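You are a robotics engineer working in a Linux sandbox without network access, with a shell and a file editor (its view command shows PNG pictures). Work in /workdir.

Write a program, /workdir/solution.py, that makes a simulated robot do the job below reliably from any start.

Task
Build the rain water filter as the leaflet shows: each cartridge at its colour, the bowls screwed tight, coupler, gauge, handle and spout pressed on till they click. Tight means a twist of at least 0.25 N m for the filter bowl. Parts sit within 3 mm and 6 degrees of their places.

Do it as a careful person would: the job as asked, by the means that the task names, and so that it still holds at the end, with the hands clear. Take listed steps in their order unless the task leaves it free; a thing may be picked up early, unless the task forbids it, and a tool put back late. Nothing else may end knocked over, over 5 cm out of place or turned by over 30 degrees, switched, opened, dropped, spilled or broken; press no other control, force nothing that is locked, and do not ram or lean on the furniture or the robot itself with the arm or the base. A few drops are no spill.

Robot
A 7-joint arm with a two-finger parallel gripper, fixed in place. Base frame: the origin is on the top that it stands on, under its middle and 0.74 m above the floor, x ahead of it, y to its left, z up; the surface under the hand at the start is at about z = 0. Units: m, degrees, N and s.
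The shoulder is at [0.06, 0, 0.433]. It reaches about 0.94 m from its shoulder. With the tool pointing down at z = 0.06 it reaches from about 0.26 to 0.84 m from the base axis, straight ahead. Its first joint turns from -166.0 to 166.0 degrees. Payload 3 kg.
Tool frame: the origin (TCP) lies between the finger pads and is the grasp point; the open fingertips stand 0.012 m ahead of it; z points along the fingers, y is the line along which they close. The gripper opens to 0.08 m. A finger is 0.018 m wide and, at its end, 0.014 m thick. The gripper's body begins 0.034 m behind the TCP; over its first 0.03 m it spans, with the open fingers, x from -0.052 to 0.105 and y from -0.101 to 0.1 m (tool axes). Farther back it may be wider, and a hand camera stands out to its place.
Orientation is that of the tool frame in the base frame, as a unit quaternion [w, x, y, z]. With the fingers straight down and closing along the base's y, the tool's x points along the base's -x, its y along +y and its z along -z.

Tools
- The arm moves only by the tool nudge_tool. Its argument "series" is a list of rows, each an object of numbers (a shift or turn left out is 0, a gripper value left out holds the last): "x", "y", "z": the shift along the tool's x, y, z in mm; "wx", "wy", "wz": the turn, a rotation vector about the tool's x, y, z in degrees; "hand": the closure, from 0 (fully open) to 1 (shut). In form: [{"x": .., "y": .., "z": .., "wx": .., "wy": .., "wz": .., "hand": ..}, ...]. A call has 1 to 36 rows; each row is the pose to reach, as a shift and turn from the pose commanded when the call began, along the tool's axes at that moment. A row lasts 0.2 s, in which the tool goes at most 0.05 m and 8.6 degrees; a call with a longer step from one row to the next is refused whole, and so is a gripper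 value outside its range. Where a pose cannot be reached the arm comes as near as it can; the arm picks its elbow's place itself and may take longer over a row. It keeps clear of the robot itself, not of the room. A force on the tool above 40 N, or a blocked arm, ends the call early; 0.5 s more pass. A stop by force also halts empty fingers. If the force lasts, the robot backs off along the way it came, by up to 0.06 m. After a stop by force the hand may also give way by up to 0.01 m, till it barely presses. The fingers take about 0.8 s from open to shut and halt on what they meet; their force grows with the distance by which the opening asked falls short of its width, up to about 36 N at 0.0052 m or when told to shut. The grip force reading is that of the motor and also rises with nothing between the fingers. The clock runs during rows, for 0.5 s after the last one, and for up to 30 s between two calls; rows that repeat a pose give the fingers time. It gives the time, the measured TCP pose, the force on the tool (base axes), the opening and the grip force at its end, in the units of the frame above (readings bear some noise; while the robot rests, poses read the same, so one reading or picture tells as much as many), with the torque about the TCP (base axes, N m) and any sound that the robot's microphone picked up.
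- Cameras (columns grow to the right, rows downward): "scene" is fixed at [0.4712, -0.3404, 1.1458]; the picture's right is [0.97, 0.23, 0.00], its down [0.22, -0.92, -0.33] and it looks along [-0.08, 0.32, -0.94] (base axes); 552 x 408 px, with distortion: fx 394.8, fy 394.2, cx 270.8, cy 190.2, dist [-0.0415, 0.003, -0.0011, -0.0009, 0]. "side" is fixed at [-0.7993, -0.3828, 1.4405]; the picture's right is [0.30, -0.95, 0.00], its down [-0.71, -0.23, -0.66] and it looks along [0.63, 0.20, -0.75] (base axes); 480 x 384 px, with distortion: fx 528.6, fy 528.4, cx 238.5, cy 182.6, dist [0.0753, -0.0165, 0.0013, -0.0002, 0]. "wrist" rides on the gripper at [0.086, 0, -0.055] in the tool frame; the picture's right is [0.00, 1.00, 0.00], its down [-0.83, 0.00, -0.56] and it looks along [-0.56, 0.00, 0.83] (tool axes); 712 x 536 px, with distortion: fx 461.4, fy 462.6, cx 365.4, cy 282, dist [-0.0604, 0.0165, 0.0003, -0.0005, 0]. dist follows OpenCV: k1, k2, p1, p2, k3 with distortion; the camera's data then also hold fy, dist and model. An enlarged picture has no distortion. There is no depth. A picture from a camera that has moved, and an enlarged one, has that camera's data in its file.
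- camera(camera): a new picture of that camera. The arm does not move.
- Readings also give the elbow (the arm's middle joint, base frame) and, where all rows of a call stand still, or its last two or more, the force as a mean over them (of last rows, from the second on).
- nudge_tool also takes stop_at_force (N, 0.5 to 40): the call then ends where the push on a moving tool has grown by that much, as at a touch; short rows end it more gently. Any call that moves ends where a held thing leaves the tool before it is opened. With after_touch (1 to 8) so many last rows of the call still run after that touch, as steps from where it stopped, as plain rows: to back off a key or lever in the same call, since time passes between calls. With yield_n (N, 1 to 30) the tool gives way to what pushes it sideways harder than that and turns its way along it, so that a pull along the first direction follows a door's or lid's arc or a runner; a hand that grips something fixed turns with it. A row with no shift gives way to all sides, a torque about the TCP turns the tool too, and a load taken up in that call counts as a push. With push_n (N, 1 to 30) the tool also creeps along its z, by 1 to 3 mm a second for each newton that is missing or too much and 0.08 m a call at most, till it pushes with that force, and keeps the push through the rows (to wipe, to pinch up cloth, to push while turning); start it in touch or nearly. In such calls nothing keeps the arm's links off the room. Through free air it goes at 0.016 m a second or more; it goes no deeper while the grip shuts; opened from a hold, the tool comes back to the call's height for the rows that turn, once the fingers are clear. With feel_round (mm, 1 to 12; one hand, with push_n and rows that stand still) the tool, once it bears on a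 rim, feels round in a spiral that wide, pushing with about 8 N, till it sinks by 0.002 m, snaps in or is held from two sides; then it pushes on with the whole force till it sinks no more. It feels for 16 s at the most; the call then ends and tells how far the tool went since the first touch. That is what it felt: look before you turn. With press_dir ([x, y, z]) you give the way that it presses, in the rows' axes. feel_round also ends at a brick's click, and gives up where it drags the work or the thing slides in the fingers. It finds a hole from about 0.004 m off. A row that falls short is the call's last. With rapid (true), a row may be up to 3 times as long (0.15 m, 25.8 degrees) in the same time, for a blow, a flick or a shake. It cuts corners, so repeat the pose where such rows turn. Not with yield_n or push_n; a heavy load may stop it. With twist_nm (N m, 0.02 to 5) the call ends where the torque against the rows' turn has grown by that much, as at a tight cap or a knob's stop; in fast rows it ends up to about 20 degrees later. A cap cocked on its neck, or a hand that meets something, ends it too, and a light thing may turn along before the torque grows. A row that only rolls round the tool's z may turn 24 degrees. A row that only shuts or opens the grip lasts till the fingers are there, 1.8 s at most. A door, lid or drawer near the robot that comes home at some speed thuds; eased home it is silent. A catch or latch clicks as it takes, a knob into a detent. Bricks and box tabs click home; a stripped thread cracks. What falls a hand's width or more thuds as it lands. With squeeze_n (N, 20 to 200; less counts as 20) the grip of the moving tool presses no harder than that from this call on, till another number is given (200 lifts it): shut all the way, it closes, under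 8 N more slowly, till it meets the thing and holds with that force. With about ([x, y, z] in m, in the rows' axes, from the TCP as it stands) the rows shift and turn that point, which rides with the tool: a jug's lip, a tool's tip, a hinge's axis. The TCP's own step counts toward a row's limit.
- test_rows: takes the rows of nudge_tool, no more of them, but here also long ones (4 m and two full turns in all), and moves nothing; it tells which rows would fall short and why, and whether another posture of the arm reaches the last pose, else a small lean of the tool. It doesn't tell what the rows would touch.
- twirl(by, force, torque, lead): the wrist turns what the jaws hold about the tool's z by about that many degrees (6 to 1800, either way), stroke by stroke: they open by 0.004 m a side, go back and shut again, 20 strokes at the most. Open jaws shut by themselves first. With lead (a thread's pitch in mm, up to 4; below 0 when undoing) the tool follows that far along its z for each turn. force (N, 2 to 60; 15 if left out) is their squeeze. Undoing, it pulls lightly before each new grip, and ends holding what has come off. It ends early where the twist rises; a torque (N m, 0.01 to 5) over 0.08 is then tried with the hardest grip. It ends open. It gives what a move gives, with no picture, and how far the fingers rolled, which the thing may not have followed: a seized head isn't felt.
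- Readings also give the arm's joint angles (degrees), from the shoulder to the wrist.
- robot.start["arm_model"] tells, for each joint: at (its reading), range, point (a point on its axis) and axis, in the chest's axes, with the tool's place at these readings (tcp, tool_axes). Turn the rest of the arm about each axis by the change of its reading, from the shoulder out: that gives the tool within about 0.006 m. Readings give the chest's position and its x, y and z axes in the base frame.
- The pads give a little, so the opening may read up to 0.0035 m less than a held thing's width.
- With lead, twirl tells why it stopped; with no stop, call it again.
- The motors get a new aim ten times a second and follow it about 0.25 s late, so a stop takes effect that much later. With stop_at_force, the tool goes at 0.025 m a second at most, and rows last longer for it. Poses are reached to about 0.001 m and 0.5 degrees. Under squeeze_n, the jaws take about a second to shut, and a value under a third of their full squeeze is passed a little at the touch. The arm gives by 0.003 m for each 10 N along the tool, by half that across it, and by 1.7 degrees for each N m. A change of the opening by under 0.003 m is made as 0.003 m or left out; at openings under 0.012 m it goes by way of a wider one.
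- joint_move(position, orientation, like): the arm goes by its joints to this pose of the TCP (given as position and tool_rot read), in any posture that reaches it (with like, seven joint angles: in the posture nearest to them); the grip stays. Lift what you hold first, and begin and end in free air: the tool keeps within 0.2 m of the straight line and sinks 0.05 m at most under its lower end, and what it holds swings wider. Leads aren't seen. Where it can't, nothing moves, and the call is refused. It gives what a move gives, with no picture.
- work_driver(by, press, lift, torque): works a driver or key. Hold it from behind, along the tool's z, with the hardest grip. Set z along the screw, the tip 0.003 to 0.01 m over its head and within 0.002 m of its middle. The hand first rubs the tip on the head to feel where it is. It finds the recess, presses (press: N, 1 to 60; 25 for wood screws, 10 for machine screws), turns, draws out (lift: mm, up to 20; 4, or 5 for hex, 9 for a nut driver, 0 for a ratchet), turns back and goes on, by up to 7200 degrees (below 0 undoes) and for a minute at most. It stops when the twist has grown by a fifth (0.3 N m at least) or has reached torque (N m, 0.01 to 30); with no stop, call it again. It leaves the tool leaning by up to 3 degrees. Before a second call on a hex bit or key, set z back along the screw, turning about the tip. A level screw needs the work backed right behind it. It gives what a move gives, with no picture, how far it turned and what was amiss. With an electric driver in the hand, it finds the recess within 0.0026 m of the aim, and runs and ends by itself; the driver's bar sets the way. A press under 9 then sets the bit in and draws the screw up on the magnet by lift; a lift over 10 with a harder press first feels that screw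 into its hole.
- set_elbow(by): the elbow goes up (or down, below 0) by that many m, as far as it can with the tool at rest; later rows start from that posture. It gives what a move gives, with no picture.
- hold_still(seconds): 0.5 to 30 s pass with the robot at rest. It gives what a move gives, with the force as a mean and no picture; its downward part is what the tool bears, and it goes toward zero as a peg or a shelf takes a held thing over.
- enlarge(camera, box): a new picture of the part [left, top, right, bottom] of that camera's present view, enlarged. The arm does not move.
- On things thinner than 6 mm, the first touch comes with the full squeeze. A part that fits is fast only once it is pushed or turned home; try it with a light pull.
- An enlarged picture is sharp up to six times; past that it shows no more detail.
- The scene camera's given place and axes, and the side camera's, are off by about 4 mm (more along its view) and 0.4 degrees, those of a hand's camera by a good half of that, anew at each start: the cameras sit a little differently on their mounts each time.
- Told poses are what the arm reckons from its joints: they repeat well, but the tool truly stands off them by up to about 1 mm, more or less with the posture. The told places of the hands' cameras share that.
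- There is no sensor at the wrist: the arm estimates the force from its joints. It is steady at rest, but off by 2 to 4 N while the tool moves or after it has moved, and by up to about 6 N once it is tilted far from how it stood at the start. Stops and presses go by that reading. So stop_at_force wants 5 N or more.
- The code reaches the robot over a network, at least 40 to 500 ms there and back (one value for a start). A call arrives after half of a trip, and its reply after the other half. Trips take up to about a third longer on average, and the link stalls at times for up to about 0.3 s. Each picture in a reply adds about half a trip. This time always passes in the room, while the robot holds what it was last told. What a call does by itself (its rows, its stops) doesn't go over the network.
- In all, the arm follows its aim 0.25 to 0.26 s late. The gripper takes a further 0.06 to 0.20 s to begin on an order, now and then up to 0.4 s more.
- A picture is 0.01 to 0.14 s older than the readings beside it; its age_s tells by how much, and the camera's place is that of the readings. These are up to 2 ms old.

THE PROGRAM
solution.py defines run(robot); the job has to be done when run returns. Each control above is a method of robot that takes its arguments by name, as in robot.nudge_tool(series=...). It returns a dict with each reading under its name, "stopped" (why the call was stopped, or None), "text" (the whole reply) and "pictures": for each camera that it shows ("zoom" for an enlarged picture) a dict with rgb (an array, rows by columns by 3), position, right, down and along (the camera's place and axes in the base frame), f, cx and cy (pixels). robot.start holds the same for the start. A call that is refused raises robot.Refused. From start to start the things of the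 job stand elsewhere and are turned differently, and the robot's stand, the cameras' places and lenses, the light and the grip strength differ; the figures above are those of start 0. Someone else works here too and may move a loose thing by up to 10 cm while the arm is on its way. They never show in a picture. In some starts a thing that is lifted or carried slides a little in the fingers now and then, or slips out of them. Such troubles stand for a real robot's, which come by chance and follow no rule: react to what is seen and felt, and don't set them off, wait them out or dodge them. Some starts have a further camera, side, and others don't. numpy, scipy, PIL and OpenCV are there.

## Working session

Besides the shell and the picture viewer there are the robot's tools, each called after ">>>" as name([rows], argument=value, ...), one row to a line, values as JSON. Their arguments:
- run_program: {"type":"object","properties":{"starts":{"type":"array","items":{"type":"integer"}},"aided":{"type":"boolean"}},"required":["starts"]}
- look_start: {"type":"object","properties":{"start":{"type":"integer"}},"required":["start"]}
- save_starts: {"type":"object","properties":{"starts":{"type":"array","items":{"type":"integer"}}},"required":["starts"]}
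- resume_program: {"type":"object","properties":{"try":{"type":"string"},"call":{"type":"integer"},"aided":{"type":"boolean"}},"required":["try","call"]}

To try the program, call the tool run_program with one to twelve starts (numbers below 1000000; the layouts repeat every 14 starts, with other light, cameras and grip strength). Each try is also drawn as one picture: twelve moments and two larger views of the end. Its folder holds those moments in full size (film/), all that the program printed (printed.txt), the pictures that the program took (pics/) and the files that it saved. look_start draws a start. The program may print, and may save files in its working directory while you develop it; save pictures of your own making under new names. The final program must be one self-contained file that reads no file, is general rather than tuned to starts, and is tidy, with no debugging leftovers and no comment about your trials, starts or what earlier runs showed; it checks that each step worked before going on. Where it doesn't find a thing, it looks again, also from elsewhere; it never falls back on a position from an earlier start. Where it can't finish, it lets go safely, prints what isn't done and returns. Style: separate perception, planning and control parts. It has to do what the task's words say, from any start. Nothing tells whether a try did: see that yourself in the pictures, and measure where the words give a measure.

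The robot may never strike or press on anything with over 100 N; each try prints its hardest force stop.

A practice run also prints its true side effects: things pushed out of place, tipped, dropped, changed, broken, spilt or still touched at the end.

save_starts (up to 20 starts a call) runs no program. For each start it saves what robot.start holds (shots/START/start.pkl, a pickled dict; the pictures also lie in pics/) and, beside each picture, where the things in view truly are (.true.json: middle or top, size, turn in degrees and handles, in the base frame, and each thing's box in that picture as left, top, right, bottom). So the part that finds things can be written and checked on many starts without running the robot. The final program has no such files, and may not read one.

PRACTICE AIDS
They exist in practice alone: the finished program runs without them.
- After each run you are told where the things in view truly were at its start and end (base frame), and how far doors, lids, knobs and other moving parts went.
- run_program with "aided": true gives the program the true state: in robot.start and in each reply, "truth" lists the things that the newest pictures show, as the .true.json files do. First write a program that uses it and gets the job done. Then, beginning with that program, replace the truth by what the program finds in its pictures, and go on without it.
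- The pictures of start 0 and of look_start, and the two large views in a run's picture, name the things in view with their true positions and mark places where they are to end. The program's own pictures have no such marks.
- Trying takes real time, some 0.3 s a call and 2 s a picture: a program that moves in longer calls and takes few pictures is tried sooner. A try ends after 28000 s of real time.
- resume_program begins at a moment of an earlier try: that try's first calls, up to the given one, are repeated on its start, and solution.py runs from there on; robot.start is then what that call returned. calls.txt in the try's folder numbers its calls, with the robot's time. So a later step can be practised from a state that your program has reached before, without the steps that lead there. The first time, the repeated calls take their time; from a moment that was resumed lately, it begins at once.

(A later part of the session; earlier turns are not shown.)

View /tmp/m.png

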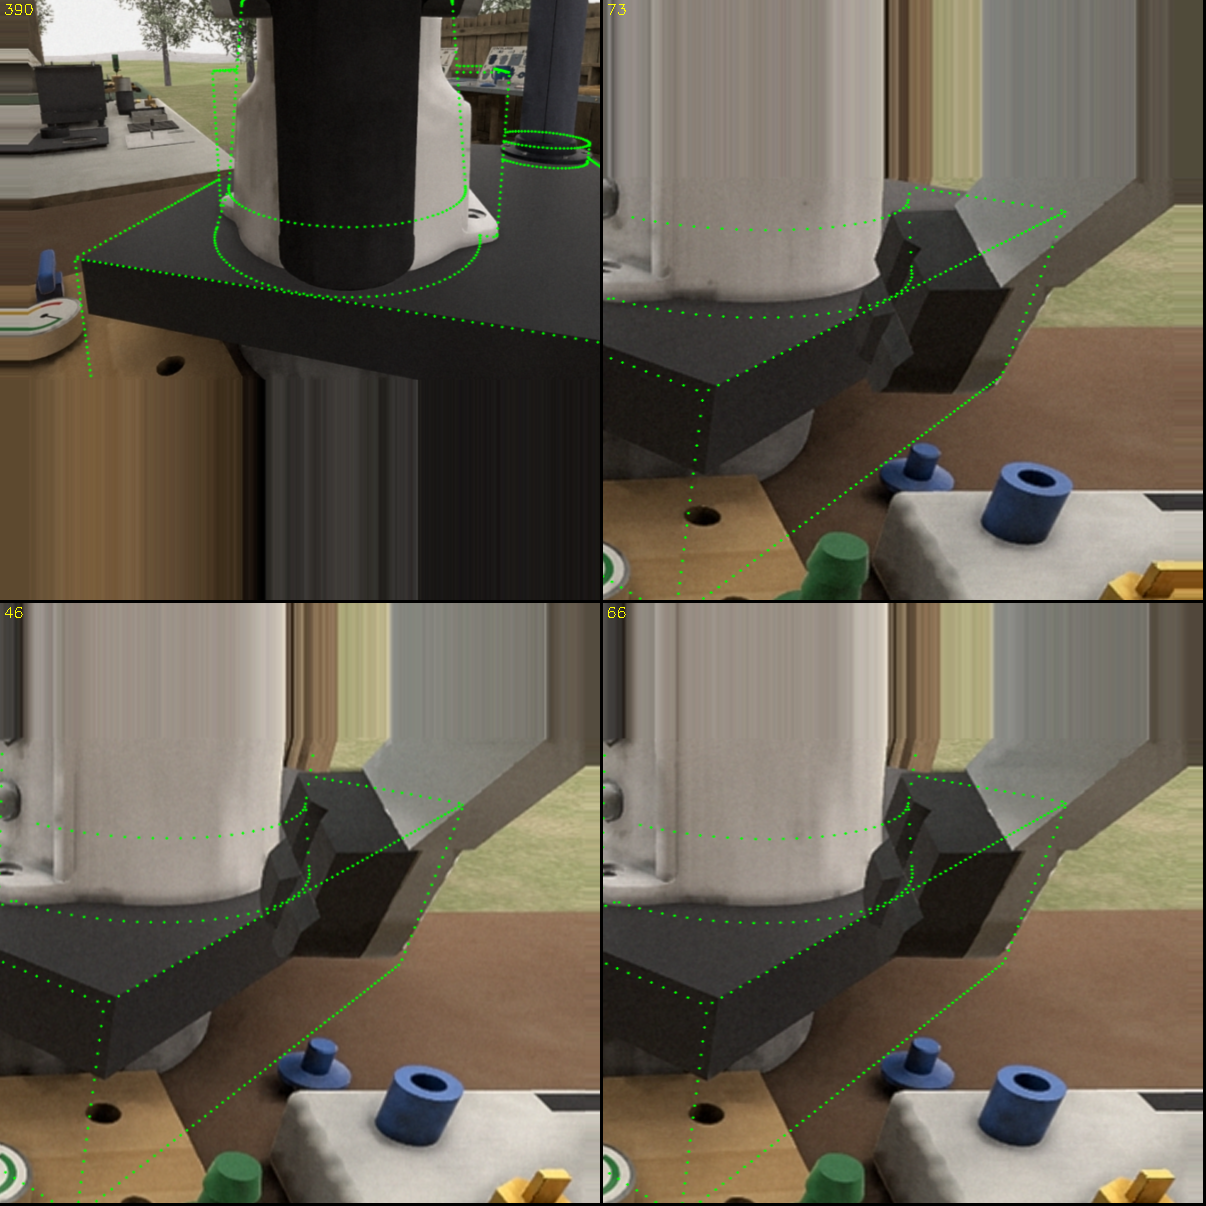

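```bash
cd /workdir && wc -l src/*.py && cat src/a_geometry.py src/b_solids.py
```

```text
   220 src/a_geometry.py
   224 src/b_solids.py
   194 src/c_kit.py
   114 src/d_view.py
   136 src/e_fit.py
   184 src/f_find.py
   265 src/g_scene.py
   486 src/h_plan.py
   136 src/i_hand.py
   300 src/j_work.py
   276 src/k_job.py
  2535 total
"""Builds the rain water filter of the leaflet with a 7-joint arm and its hand camera.

The file has five parts: geometry, the kit's shapes, perception, planning and control.
Lengths are metres and angles degrees unless a name says otherwise.
"""
import collections
import contextlib
import copy
import functools
import itertools
import math

import cv2
import numpy as np
from scipy import ndimage
from scipy.sparse import coo_matrix
from scipy.sparse.csgraph import dijkstra
from scipy.spatial.transform import Rotation

# ======================================================================================
# Geometry: poses and the arm's kinematics
# ======================================================================================

X, Y, Z = np.eye(3)


def unit(v):
    v = np.asarray(v, float)
    return v / np.linalg.norm(v, axis=-1, keepdims=True)


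def wrap(angle):
    return (angle + 180.0) % 360.0 - 180.0


def heading(angle):
    return np.array([math.cos(math.radians(angle)), math.sin(math.radians(angle)), 0.0])


def bearing(v):
    return math.degrees(math.atan2(v[1], v[0]))


def angle_between(a, b):
    return math.degrees(math.acos(np.clip(unit(a) @ unit(b), -1.0, 1.0)))


def turn(axis, angle):
    return Rotation.from_rotvec(unit(axis) * angle, degrees=True).as_matrix()


def turn_onto(a, b):
    """The least rotation that takes direction a to direction b."""
    axis = np.cross(a, b)
    if np.linalg.norm(axis) < 1e-9:
        return np.eye(3) if np.dot(a, b) > 0 else turn(axes_about(a)[:, 0], 180.0)
    return turn(axis, angle_between(a, b))


def axes_about(z, x=None):
    """A rotation with the given z axis, and its x axis as near to x as it can be."""
    z = unit(z)
    if x is None:
        x = X if abs(z[0]) < 0.9 else Y
    x = unit(x - z * (z @ x))
    return np.column_stack([x, np.cross(z, x), z])


def rotation_vector(matrix):
    return Rotation.from_matrix(matrix).as_rotvec(degrees=True)


class Pose:
    """A rigid transform: position p and rotation R."""

    def __init__(self, p=(0.0, 0.0, 0.0), R=None):
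        self.p = np.array(p, float)
        self.R = np.eye(3) if R is None else np.array(R, float)

    def __matmul__(self, other):
        return Pose(self.p + self.R @ other.p, self.R @ other.R)

    def __call__(self, points):
        return np.asarray(points, float) @ self.R.T + self.p

    @property
    def axis(self):
        return self.R[:, 2]

    def inverse(self):
        return Pose(-self.R.T @ self.p, self.R.T)

    def shifted(self, by):
        return Pose(self.p + by, self.R)

    def ahead(self, by):
        return self.shifted(self.axis * by)

    def turned(self, rotation, about):
        return Pose(about + rotation @ (self.p - about), rotation @ self.R)

    def towards(self, other, share):
        vector = rotation_vector(self.R.T @ other.R) * share
        return Pose(self.p + (other.p - self.p) * share,
                    self.R @ Rotation.from_rotvec(vector, degrees=True).as_matrix())

    def line_to(self, other, length, angle):
        """Evenly spaced poses on the straight way to another, this one left out."""
        distance, turned = self.gap_to(other)
        count = int(max(distance / length, turned / angle)) + 1
        return [self.towards(other, (step + 1) / count) for step in range(count)]

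    def gap_to(self, other):
        """Distance and angle to another pose."""
        return (float(np.linalg.norm(other.p - self.p)),
                float(np.linalg.norm(rotation_vector(self.R.T @ other.R))))

    def quaternion(self):
        x, y, z, w = Rotation.from_matrix(self.R).as_quat()
        return [float(w), float(x), float(y), float(z)]

    @staticmethod
    def of_reading(reading):
        w, x, y, z = reading["tool_rot"]
        return Pose(reading["position"], Rotation.from_quat([x, y, z, w]).as_matrix())


class Arm:
    """Forward and inverse kinematics, in the joint angles that the readings give."""

    LINKS = [(0.0, 0.0, 0), (0.0, 0.0, -90), (0.0, 0.316, 90), (0.0825, 0.0, 90),
             (-0.0825, 0.384, -90), (0.0, 0.0, 90), (0.088, 0.0, 90)]
    SIGN = np.array([1, 1, 1, -1, 1, -1, 1])
    ZERO = np.array([0, 0, 0, 0, 0, 180, 0])
    FLANGE = Pose((0.0, 0.0, 0.207), np.diag([-1.0, -1.0, 1.0]))

    def __init__(self, start):
        model = start["arm_model"]
        self.shoulder = np.round(np.add(start["chest position"], model["point"][0]), 3)
        self.low, self.high = np.array(model["range"], float).T

    def _link_turn(self, index, radians):
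        twist = math.radians(self.LINKS[index][2])
        ct, st = round(math.cos(twist)), round(math.sin(twist))
        c, s = np.cos(radians), np.sin(radians)
        rows = [c, -s, 0 * c, s * ct, c * ct, 0 * c - st, s * st, c * st, 0 * c + ct]
        return np.stack(rows, -1).reshape(np.shape(radians) + (3, 3))

    def frames(self, q):
        """Origins (n, 8, 3) and rotations (n, 8, 3, 3) of the seven links and the tool."""
        angles = np.radians(np.atleast_2d(q) * self.SIGN + self.ZERO)
        p = np.tile(self.shoulder, (len(angles), 1))
        R = np.tile(np.eye(3), (len(angles), 1, 1))
        origins, rotations = [], []
        for index, (across, along, _) in enumerate(self.LINKS):
            p = p + R[:, :, 0] * across
            R = R @ self._link_turn(index, angles[:, index])
            p = p + R[:, :, 2] * along
            origins.append(p)
            rotations.append(R)
        origins.append(p + R @ self.FLANGE.p)
        rotations.append(R @ self.FLANGE.R)
        return np.stack(origins, 1), np.stack(rotations, 1)

    def tool(self, q):
        origins, rotations = self.frames(q)
        return Pose(origins[0, -1], rotations[0, -1])

    def margin(self, q):
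        """Degrees to the nearest joint limit."""
        return np.minimum(q - self.low, self.high - q).min(axis=-1)

    def postures(self, pose, step=2.0):
        """All postures (n, 7) that reach a tool pose, for a sweep of the last joint."""
        flange = pose @ self.FLANGE.inverse()
        q7 = np.tile(np.radians(np.arange(self.low[6], self.high[6], step)), 4)
        branch6 = np.repeat([1.0, -1.0, 1.0, -1.0], len(q7) // 4)
        branch2 = np.repeat([1.0, 1.0, -1.0, -1.0], len(q7) // 4)
        R6 = flange.R @ np.swapaxes(self._link_turn(6, q7), 1, 2)
        back = self.shoulder - (flange.p - R6[:, :, 0] * self.LINKS[6][0])
        upper, fore, offset = self.LINKS[2][1], self.LINKS[4][1], self.LINKS[3][0]
        a, b = math.hypot(upper, offset), math.hypot(fore, offset)
        with np.errstate(invalid="ignore"):
            bend = np.arccos(((back ** 2).sum(1) - a * a - b * b) / (2 * a * b))
            q4 = -bend - math.atan2(offset, upper) - math.atan2(offset, fore)
            side = offset - offset * np.cos(q4) - upper * np.sin(q4)
            down = offset * np.sin(q4) - upper * np.cos(q4) - fore
            back6 = np.einsum("nij,ni->nj", R6, back)
            q6 = (np.arctan2(back6[:, 0], back6[:, 1])
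                  + branch6 * np.arccos(down / np.hypot(back6[:, 0], back6[:, 1])))
        R5 = R6 @ np.swapaxes(self._link_turn(5, q6), 1, 2)
        back5 = np.einsum("nij,ni->nj", R5, back)
        q5 = np.arctan2(-back5[:, 1] / side, back5[:, 0] / side)
        R3 = R5 @ np.swapaxes(self._link_turn(3, q4) @ self._link_turn(4, q5), 1, 2)
        q2 = branch2 * np.arccos(np.clip(R3[:, 2, 2], -1, 1))
        q1 = np.arctan2(branch2 * R3[:, 1, 2], branch2 * R3[:, 0, 2])
        q3 = np.arctan2(branch2 * R3[:, 2, 1], -branch2 * R3[:, 2, 0])
        q = (np.degrees(np.column_stack([q1, q2, q3, q4, q5, q6, q7])) - self.ZERO) * self.SIGN
        q[:, :6] = wrap(q[:, :6])
        q = q[np.isfinite(q).all(1)]
        return q[self.margin(q) > 0]

    def follow(self, q, pose):
        """The postures that the least joint motion brings from q (n, 7) to a pose near by, and which get there."""
        for _ in range(8):
            origins, rotations = self.frames(q)
            p, R = origins[:, -1], rotations[:, -1]
            twist = np.cross(R, pose.R[None], axis=1).sum(2) / 2
            error = np.hstack([pose.p - p, 0.3 * twist])
            there = np.linalg.norm(error, axis=1) < 5e-4
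            if there.all():
                break
            axes = rotations[:, :7, :, 2] * self.SIGN[:, None]
            jacobian = np.dstack([np.cross(axes, p[:, None] - origins[:, :7]), 0.3 * axes])
            normal = jacobian.transpose(0, 2, 1) @ jacobian + 1e-5 * np.eye(6)
            change = (jacobian @ np.linalg.solve(normal, error[..., None]))[..., 0]
            q = q + np.degrees(change) / np.maximum(np.abs(change).max(1, keepdims=True) / 0.2, 1.0)
        return q, there


# ======================================================================================
# Shapes: solids that know their surface, their distance field and their visible edges
# ======================================================================================

PLAIN, GLASS, BLUE, GREEN, RED, BRASS, WOOD, TABLE = range(8)


def line_points(a, b, spacing):
    """Points along a line, with its direction at each."""
    count = max(2, int(np.linalg.norm(b - a) / spacing))
    share = (np.arange(count)[:, None] + 0.5) / count
    return a + (b - a) * share, np.tile(unit(b - a), (count, 1))


def steps(start, end, spacing):
    """Evenly spaced values or points from start to end, both included."""
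    return np.linspace(start, end, int(np.linalg.norm(np.subtract(end, start)) / spacing) + 2)


def circle(radius, spacing):
    """Level unit vectors, about a spacing apart on a circle."""
    angle = np.linspace(0, 2 * np.pi, max(8, int(2 * np.pi * radius / spacing)), False)
    return np.column_stack([np.cos(angle), np.sin(angle), 0 * angle])


def joined(pieces):
    return tuple(np.concatenate(arrays) for arrays in zip(*pieces))


class Lathe:
    """A solid of revolution about an upright axis; its outline is given as (r, z) in mm."""

    CELL = 0.00025

    def __init__(self, outline, paint=PLAIN, at=(0, 0, 0), smooth=()):
        self.outline = np.array(outline, float) / 1000
        self.paint, self.at = paint, np.array(at, float) / 1000
        self.smooth = smooth  # corners of the outline that show no edge
        self.radius = self.outline[:, 0].max()
        self.bottom, self.top = self.outline[:, 1].min(), self.outline[:, 1].max()
        self.bounds = self.at + [[-self.radius, -self.radius, self.bottom],
                                 [self.radius, self.radius, self.top]]
        self.sides = [(a, b) for a, b in zip(self.outline, np.roll(self.outline, -1, 0)) if a[0] or b[0]]

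    def _field(self):
        r, z = np.meshgrid(np.arange(0, self.radius + 2 * self.CELL, self.CELL),
                           np.arange(self.bottom - self.CELL, self.top + 2 * self.CELL, self.CELL))
        nearest, inside = np.full(r.shape, 1.0), np.zeros(r.shape, bool)
        for (r0, z0), (r1, z1) in self.sides:
            share = np.clip(((r - r0) * (r1 - r0) + (z - z0) * (z1 - z0))
                            / ((r1 - r0) ** 2 + (z1 - z0) ** 2), 0, 1)
            nearest = np.minimum(nearest, np.hypot(r - r0 - share * (r1 - r0), z - z0 - share * (z1 - z0)))
            if z0 != z1:
                inside ^= ((z0 > z) != (z1 > z)) & (r < r0 + (z - z0) * (r1 - r0) / (z1 - z0))
        return np.where(inside, -nearest, nearest)

    def distance(self, points):
        local = points - self.at
        column = np.hypot(local[..., 0], local[..., 1]) / self.CELL
        row = (local[..., 2] - self.bottom) / self.CELL + 1
        near_column = np.minimum(column, self._field.shape[1] - 1)
        near_row = np.clip(row, 0, self._field.shape[0] - 1)
        field = self._field[(near_row + 0.5).astype(int), (near_column + 0.5).astype(int)]
        beyond = np.hypot(column - near_column, row - near_row) * self.CELL
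        return np.where(beyond > 0, np.hypot(field, beyond), field)

    def surface(self, spacing):
        pieces = []
        for a, b in self.sides:
            along = unit(b - a)
            for r, z in steps(a, b, spacing)[:-1]:
                out = circle(r, spacing)[:None if r else 1]
                pieces.append((self.at + out * r + Z * z, out * along[1] - Z * along[0]))
        return joined(pieces)

    def edges(self, eye, spacing):
        eye = eye - self.at
        found = []
        for index, (r, z) in enumerate(self.outline):
            if r > 0 and index not in self.smooth:
                out = circle(r, spacing)
                found.append((out * r + Z * z, np.cross(Z, out)))
        for (r0, z0), (r1, z1) in self.sides:
            if z1 - z0 < 0.0015 or min(r0, r1) == 0:
                continue
            cosine = (r0 + (r1 - r0) / (z1 - z0) * (eye[2] - z0)) / max(np.hypot(*eye[:2]), 1e-6)
            for side in (-1, 1) if abs(cosine) < 1 else ():
                out = heading(bearing(eye) + side * math.degrees(math.acos(cosine)))
                found.append(line_points(out * r0 + Z * z0, out * r1 + Z * z1, spacing))
        return [(points + self.at, tangents) for points, tangents in found]


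class Block:
    """A box between two corners (mm), with edges rounded to the given radius."""

    def __init__(self, low, high, paint=PLAIN, rounding=0.0):
        self.bounds = np.sort(np.array([low, high], float), axis=0) / 1000
        self.paint, self.rounding = paint, rounding / 1000
        self.centre = self.bounds.mean(0)
        self.half = (self.bounds[1] - self.bounds[0]) / 2 - self.rounding

    def distance(self, points):
        beyond = np.abs(points - self.centre) - self.half
        outside = np.maximum(beyond, 0)
        return np.sqrt((outside * outside).sum(-1)) + np.minimum(beyond.max(-1), 0) - self.rounding

    def surface(self, spacing):
        pieces = []
        for axis, end in itertools.product(range(3), (0, 1)):
            lines = [steps(low, high, spacing) for low, high in self.bounds.T]
            lines[axis] = self.bounds[end, axis]
            points = np.stack(np.meshgrid(*lines), -1).reshape(-1, 3)
            pieces.append((points, np.tile(np.eye(3)[axis] * (2 * end - 1), (len(points), 1))))
        return joined(pieces)

    def edges(self, eye, spacing):
        found = []
        for along, signs in itertools.product(range(3), itertools.product((-1, 1), repeat=2)):
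            out = np.insert(np.array(signs, float), along, 0.0)
            way = np.eye(3)[along]
            middle = self.centre + out * self.half
            normal = unit(np.cross(way, eye - middle))
            normal *= np.sign(normal @ out)
            if (normal * out < 0).any():
                if self.rounding > 0:
                    continue
                normal = unit(out)
            middle = middle + normal * self.rounding
            found.append(line_points(middle - way * self.half, middle + way * self.half, spacing))
        return found


class Rod:
    """A straight round rod between two points (mm)."""

    def __init__(self, start, end, radius, paint=PLAIN):
        self.start, self.end = np.array([start, end], float) / 1000
        self.radius, self.paint = radius / 1000, paint
        self.bounds = np.sort([self.start, self.end], axis=0) + [[-self.radius], [self.radius]]

    def distance(self, points):
        span = self.end - self.start
        share = np.clip((points - self.start) @ span / (span @ span), 0, 1)
        return np.linalg.norm(points - self.start - share[..., None] * span, axis=-1) - self.radius

    def surface(self, spacing):
        out = circle(self.radius, spacing) @ axes_about(self.end - self.start).T
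        return joined([(middle + out * self.radius, out) for middle in steps(self.start, self.end, spacing)])

    def edges(self, eye, spacing):
        out = unit(np.cross(self.end - self.start, eye - self.start)) * self.radius
        return [line_points(self.start + side, self.end + side, spacing) for side in (out, -out)]


class Leaning:
    """A solid that is given in a frame of its own."""

    def __init__(self, solid, pose):
        self.solid, self.pose, self.paint = solid, pose, solid.paint
        corners = pose(list(itertools.product(*solid.bounds.T)))
        self.bounds = np.array([corners.min(0), corners.max(0)])

    def distance(self, points):
        return self.solid.distance(self.pose.inverse()(points))

    def surface(self, spacing):
        points, normals = self.solid.surface(spacing)
        return self.pose(points), normals @ self.pose.R.T

    def edges(self, eye, spacing):
        return [(self.pose(points), tangents @ self.pose.R.T)
                for points, tangents in self.solid.edges(self.pose.inverse()(eye), spacing)]


class Shape:
    """A rigid body: solids whose edges are looked for, and solids that are only in the way."""

    def __init__(self, *seen, unseen=()):
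        self.seen, self.solids = list(seen), list(seen) + list(unseen)
        corners = np.concatenate([solid.bounds for solid in self.solids])
        self.bounds = np.array([corners.min(0), corners.max(0)])
        self.centre, self.corners = self.bounds.mean(0), np.array(list(itertools.product(*self.bounds.T)))
        self.size = np.linalg.norm(self.bounds[1] - self.centre)

    def distance(self, points):
        return np.min([solid.distance(points) for solid in self.solids], axis=0)

    @functools.cache
    def surface(self, spacing):
        """Points on the outside, with the normal and the paint at each."""
        pieces = [(*solid.surface(spacing), solid.paint) for solid in self.solids]
        points, normals, paints = joined([(p, n, np.full(len(p), paint)) for p, n, paint in pieces])
        bare = self.distance(points + 0.001 * normals) > 0
        return points[bare], normals[bare], paints[bare]

    def points(self, spacing):
        return self.surface(spacing)[0]

    def hulls(self):
        """For each solid, its paint and some points that span it."""
        return [(solid.paint, solid.surface(np.ptp(solid.bounds, axis=0).max() / 6)[0]) for solid in self.solids]

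    def edges(self, eye, spacing):
        return joined([edge for solid in self.seen for edge in solid.edges(eye, spacing)])

    def hides(self, points, eye, skin=-0.0003):
        """Which of the points lie behind this body for the eye (all in the body's frame)."""
        hidden = np.zeros(len(points), bool)
        rays = eye - points
        rays[np.abs(rays) < 1e-9] = 1e-9
        for solid in self.solids:
            grown = solid.bounds + np.array([[-1], [1]]) * max(skin, 0)
            cuts = (grown[:, None] - points) / rays
            enter, leave = np.maximum(cuts.min(0).max(1), 0), np.minimum(cuts.max(0).min(1), 1)
            crossing = np.flatnonzero((enter < leave) & ~hidden)
            if len(crossing):
                share = enter[crossing, None] + np.outer((leave - enter)[crossing], np.linspace(0, 1, 40) ** 1.5)
                samples = points[crossing, None] + share[..., None] * rays[crossing, None]
                hidden[crossing] = solid.distance(samples).min(1) < skin
        return hidden
```

```bash
cd /workdir && cat src/c_kit.py
```

```text
# ======================================================================================
# The kit and the robot, as shapes (mm)
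# ======================================================================================

def cylinder(radius, bottom, top, paint=PLAIN, at=(0, 0, 0)):
    return Lathe([(0, bottom), (radius, bottom), (radius, top), (0, top)], paint, at)


def tube(inner, outer, bottom, top, paint=PLAIN, at=(0, 0, 0), smooth=()):
    return Lathe([(inner, bottom), (outer, bottom), (outer, top), (inner, top)], paint, at, smooth)


def at_mm(place):
    return (1000 * place[0], 1000 * place[1], 0)


class Kind:
    """A sort of thing: its shape and the ways in which it can rest on a level top.

    A rest is a turn about x and then about y, the usual one first. The symmetry tells in how many
    turns about z the thing is the same. The stem is the length by which it sinks into a hole.
    """

    def __init__(self, name, shape, paint, rests=((0, 0),), symmetry=24, stem=0.0, reversible=False):
        self.name, self.shape, self.paint, self.stem, self.reversible = name, shape, paint, stem, reversible
        self.twins = [Pose(R=turn(Z, 360 * k / symmetry)) for k in range(symmetry)]
        self.round = all(isinstance(solid, Lathe) for solid in shape.solids)
        outside = shape.points(shape.size / 20)
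        rotations = [turn(Y, about_y) @ turn(X, about_x) for about_x, about_y in rests]
        self.rests = [Pose(-Z * (outside @ R[2]).min(), R) for R in rotations]

    def alike(self, pose):
        """The poses in which the thing is as good as at a given one."""
        return [pose @ twin for twin in self.twins]

    def nearest(self, pose, other):
        """The pose that is as good as a given one and turned the least from another."""
        if self.reversible and pose.axis @ other.axis < 0:
            pose = pose @ Pose().turned(turn(X, 180), self.shape.centre)
        if len(self.twins) > 4:
            return Pose(pose.p, turn_onto(other.axis, pose.axis) @ other.R)
        return min(self.alike(pose), key=lambda twin: twin.gap_to(other)[1])


class Thing:
    """Something on the table, where it was last seen. A part that is built in is fixed."""

    def __init__(self, kind, pose, fixed=False):
        self.kind, self.pose, self.fixed = kind, pose, fixed
        self.shade = 0.0  # how bright it is, which tells the cartridges apart
        self.doubtful = False  # whether it wants a look from near by

    @property
    def centre(self):
        return self.pose(self.kind.shape.centre)

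    @property
    def body(self):
        return self.kind.shape, self.pose


# The manifold's x runs to its inlet, its y to the side with the colour labels.
DECK, BOSS_TOP, SPIGOT_TOP = 0.040, 0.058, 0.076
BOSS_X = (0.095, 0.0, -0.095)
INLET, GAUGE_PORT = (0.180, -0.028), (0.180, 0.028)
TAP_STEM, SPOUT_PORT = (-0.168, -0.030), (-0.182, 0.026)
LABEL_Y = 0.0435
DIAL_HEIGHT, DIAL_RADIUS = 0.038, 0.0132
DIAL_ARCS = ((-45, 9, (0.8, -0.35)), (9, 61, (0.8, 0.25)), (61, 225, (-0.15, 0.35)))  # from, to, tint
THREAD_PITCH = 0.003
TIGHT = 0.75  # N m: the twist that a bowl must have, and as much again as its reading may be off

BOSSES = [Lathe([(0, 40), (24, 40), (24, 56), (23, 58), (7.4, 58), (7.4, 72), (5.8, 76), (0, 76)],
                at=at_mm((x, 0)), smooth=(1, 2)) for x in BOSS_X]
LABELS = [Block((1000 * x - 22, 37, 39.9), (1000 * x + 22, 50, 40.1)) for x in BOSS_X]
INLET_PIPE = Lathe([(6.5, 50), (10.55, 50), (10.55, 68.7), (9.4, 72), (6.5, 72)], BRASS, at_mm(INLET), (0, 2))
GAUGE_SOCKET = tube(5.5, 11, 40, 58, BLUE, at_mm(GAUGE_PORT), (0,))
SPOUT_SOCKET = tube(6.5, 12, 40, 62, BLUE, at_mm(SPOUT_PORT), (0,))
BLADE = Block((-172.5, -32.5, 51), (-163.5, -27.5, 64), BRASS, 0.7)
MANIFOLD = Kind("manifold", Shape(
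    *BOSSES, *LABELS, INLET_PIPE, GAUGE_SOCKET, SPOUT_SOCKET, BLADE,
    unseen=[Block((-220, -55, 0), (220, 55, 39.7), rounding=4), Block((-242, -11, 0), (242, 11, 7)),
            cylinder(15, 40, 50, BRASS, at_mm(INLET)), cylinder(11, 40, 52, BRASS, at_mm(TAP_STEM))]),
    PLAIN, symmetry=1)

# A part's origin is the middle of its foot, its z its axis as it is built in.
SEAL = Kind("seal", Shape(tube(25.1, 29.7, 0, 4.5, RED)), RED)
CARTRIDGE = Kind("cartridge", Shape(tube(9, 18.8, 0, 90)), PLAIN, [(0, 0), (0, 90)], reversible=True)
PLUG = Kind("plug", Shape(
    Lathe([(0, 0), (6.5, 0), (8, 2), (8, 10), (17.5, 10), (17.5, 13), (7, 14), (7, 27), (6, 28), (0, 28)],
          BLUE, smooth=(2, 3))), BLUE, [(0, 0), (0, 41), (0, 127), (0, 180)], stem=0.010)
STRAINER = Kind("strainer", Shape(
    Lathe([(0, 0), (5, 0), (6, 2), (6, 10), (9.8, 10), (9.8, 12), (6.15, 12), (6.15, 26), (3.9, 28), (0, 28)],
          smooth=(2, 3))), PLAIN, [(0, 0), (0, 65), (0, 104)], stem=0.010)
BOWL = Kind("bowl", Shape(
    tube(24.6, 29.3, 0, 17, BLUE, smooth=(3,)),
    Lathe([(24.6, 17), (28.2, 17), (28.2, 125), (22, 130), (0, 130), (0, 126), (24.6, 124)], GLASS,
          smooth=(0, 1, 3, 6))), GLASS, [(0, 0), (0, 90), (0, 180)])
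COUPLER = Kind("coupler", Shape(
    Lathe([(11, 0), (15.9, 0), (15.9, 19), (14.7, 21), (14.7, 47), (7.45, 51), (6.2, 57), (7.45, 57), (6.2, 65),
           (7.45, 65), (5.8, 73), (0, 73), (0, 42), (11, 42)], GREEN, smooth=(0, 2, 3, 6, 8, 13))),
    GREEN, [(0, 0), (0, 90)])
GAUGE = Kind("gauge", Shape(
    Lathe([(0, 23), (20, 23), (20, 38), (17.7, 38), (0, 38)]),
    Lathe([(0, 0), (5, 0), (5, 16), (9, 16), (9, 23), (0, 23)], BRASS)),
    PLAIN, [(0, 57), (0, 90), (0, 180), (0, 0)], symmetry=1, stem=0.016)
HANDLE = Kind("handle", Shape(
    Block((-23, -4.2, 16), (23, 4.2, 32), BLUE, 2.5), Block((-9.7, -7.8, 0), (9.7, 7.8, 16.2), BLUE, 0.7)),
    BLUE, [(0, 0), (90, 0), (103, 0), (180, 0), (0, 51)], symmetry=2)
NECK = [(0, 0, 44), (0, 0, 125), (0.8, 0, 132), (4, 0, 139.5), (11, 0, 147), (20, 0, 151.3), (30, 0, 152.3),
        (40, 0, 151.3), (49, 0, 147), (56, 0, 139.5), (59.2, 0, 132), (60, 0, 125), (60, 0, 117)]
SPOUT = Kind("spout", Shape(
    Lathe([(0, 0), (6, 0), (6, 18), (11, 18), (11, 42), (4.8, 46), (0, 46)]),
    *[Rod(start, end, 4.8) for start, end in zip(NECK, NECK[1:])]),
    PLAIN, [(93.5, 0), (-93.5, 0)], symmetry=1, stem=0.018)

PARTS = {BOWL: 3, SEAL: 3, COUPLER: 1, PLUG: 3, CARTRIDGE: 3, GAUGE: 1, HANDLE: 1, SPOUT: 1, STRAINER: 1}
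# Where the fingers may pinch a part: the ends of the line between the pads, the width there,
# the turns about z of the closing direction (0 is along y), and a cost.
GRIPS = {
    CARTRIDGE: [((0, 0, 60), (0, 0, 90), 37.6, [0], 0.0), ((0, 0, 25), (0, 0, 60), 37.6, [0], 0.4)],
    PLUG: [((0, 0, 15), (0, 0, 28), 14, [0], 0.0), ((0, 0, 10), (0, 0, 13), 35, [0], 1.5)],
    STRAINER: [((0, 0, 13), (0, 0, 26), 12.3, [0], 0.0), ((0, 0, 10), (0, 0, 12), 19.6, [0], 2.5)],
    BOWL: [((0, 0, 97), (0, 0, 125), 58.6, [0], 0.0), ((0, 0, 50), (0, 0, 85), 58.6, [0], 0.0),
           ((0, 0, 2), (0, 0, 20), 58.6, [0], 0.5)],
    COUPLER: [((0, 0, 28), (0, 0, 47), 29.4, [0], 0.0), ((0, 0, 2), (0, 0, 19), 31.8, [0], 1.5)],
    GAUGE: [((0, 0, 24), (0, 0, 38), 40, range(0, 360, 15), 0.0)],
    HANDLE: [((x, 0, 18), (x, 0, 32), 8.4, [0], abs(x) / 10) for x in (0, -7, 7, -14, 14)]
    + [((0, 0, 18), (0, 0, 32), 46, [90], 0.5)],
    SPOUT: [((0, 0, 120), (4, 0, 139.5), 9.6, [0, 180], 0.3), ((0, 0, 60), (0, 0, 110), 9.6, range(0, 360, 30), 0.2),
            ((0, 0, 22), (0, 0, 42), 22, range(0, 360, 30), 0.0)]}

# The furniture of the job: the table, the block of fittings, the seals' rack and the leaflet's board.
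TABLE_TOP = np.array([(-1, -1, 0), (1, -1, 0), (1, 1, 0), (-1, 1, 0)]) * (0.725, 0.435, 0)
HOLDER_TOP, HOLDER_PITCH = 0.025, 0.062
HOLDER = Kind("block of fittings", Shape(Block((-93, -93, 0), (93, 93, 25), WOOD)), WOOD, symmetry=4)
RACK_TOP = 0.016
RACK = Kind("rack", Shape(Block((-140, -29, 0), (140, 29, 7), WOOD), Block((-141, -8, 7), (141, 8, 16), WOOD)),
            WOOD, symmetry=2)
BOARD = Kind("leaflet", Shape(
    Leaning(Block((-210, -2, 0), (210, 0, 300)), Pose((0, 0.097, 0.001), turn(X, 30))),
    unseen=[Block((-210, -97, 0), (210, 95, 2)), Leaning(Block((-128, -12, 0), (128, 0, 262)), Pose((0, -0.075, 0), turn(X, -5)))]),
    PLAIN, symmetry=1)

# The robot's stand in the base frame, its hand in the tool's frame, and balls round its links.
STAND = Kind("stand", Shape(
    Block((-190, -134, 0), (146, 215, 100)), cylinder(45, 100, 120, at=(-160, 165, 0)),
    Block((-95, -95, 100), (60, 95, 200)), cylinder(62, 100, 500, at=(60, 0, 0)),
    Lathe([(0, 100), (85, 100), (75, 130), (62, 240), (0, 240)], at=(60, 0, 0))), PLAIN, symmetry=1)
POLE = np.array([-0.16, 0.165])
JAW_RANGE, FINGER_TIP = 0.08, 0.012
HAND = Shape(Block((-21, -102, -112), (21, 102, -34)), Block((-52, -17, -85), (-21, 17, -48)),
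             Block((77, -15, -82), (110, 15, -50)), Rod((25, 0, -95), (85, 0, -72), 12),
             cylinder(44, -170, -108), Block((-28, -88, -150), (28, 0, -112)))
CAMERA = Pose((0.0856, 0.0, -0.0536), np.column_stack([Y, unit([-0.827, 0, -0.562]), unit([-0.562, 0, 0.827])]))
ARM_BALLS = [  # link, middle, radius
    (2, (0, 0, -80), 60), (2, (80, 40, 0), 65), (3, (0, 0, 40), 65), (3, (-80, 80, 0), 62),
    (4, (0, 0, -220), 60), (4, (0, 50, -170), 50), (4, (0, 80, -120), 36), (4, (0, 85, -70), 36),
    (4, (0, 70, 0), 58), (5, (0, 0, 0), 56), (5, (85, 30, 0), 54), (5, (85, -10, 0), 52)]
WRIST_BALLS = slice(5, None)
SELF_MARGIN = 0.012  # the arm keeps at least this far from itself


@functools.cache
def fingers(gap_mm):
    """The two fingers at an opening, in the tool's frame."""
    return Shape(*[Block((-width, side * (gap_mm / 2 + inner), back), (width, side * (gap_mm / 2 + outer), front))
                   for side in (-1, 1) for width, inner, outer, back, front
                   in ((9, 0, 15, -6, 12), (11, 8, 19, -14, -6), (12, 10, 25, -34, -14))])


class Seat:
    """Where a part goes, in the manifold's frame.

    Heights are in mm: that of its foot when it is home, when it meets the seat's mouth, and when it is let go.
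    The pushes (N) are tried in turn to set it.
    """

    def __init__(self, name, kind, place, home, mouth, let_go=None, pushes=(30.0, 36.0), clicks=False, yaw=0.0):
        self.name, self.kind, self.pushes, self.clicks = name, kind, pushes, clicks
        self.pose = Pose((*place, home / 1000), turn(Z, yaw))
        self.depth, self.proud = (mouth - home) / 1000, ((let_go or home) - home) / 1000


def on_bosses(kind, *heights, **more):
    return [Seat(f"{kind.name} {number}", kind, (x, 0), *heights, **more) for number, x in enumerate(BOSS_X, 1)]


SEAL_SEATS, CARTRIDGE_SEATS = on_bosses(SEAL, 40, 58, 58), on_bosses(CARTRIDGE, 58, 76, pushes=(12.0, 30.0))
PLUG_SEATS, BOWL_SEATS = on_bosses(PLUG, 138, 148), on_bosses(BOWL, 45, 58, 52, pushes=(8.0,))
STRAINER_SEAT = Seat("strainer", STRAINER, INLET, 62, 72)
LEAFLET = [SEAL_SEATS, CARTRIDGE_SEATS, PLUG_SEATS, BOWL_SEATS, [STRAINER_SEAT],
           [Seat("coupler", COUPLER, INLET, 50, 74, clicks=True), Seat("gauge", GAUGE, GAUGE_PORT, 42, 58, clicks=True, yaw=180)],
           [Seat("spout", SPOUT, SPOUT_PORT, 44, 62, clicks=True, yaw=90), Seat("handle", HANDLE, TAP_STEM, 52, 64, clicks=True)]]
```

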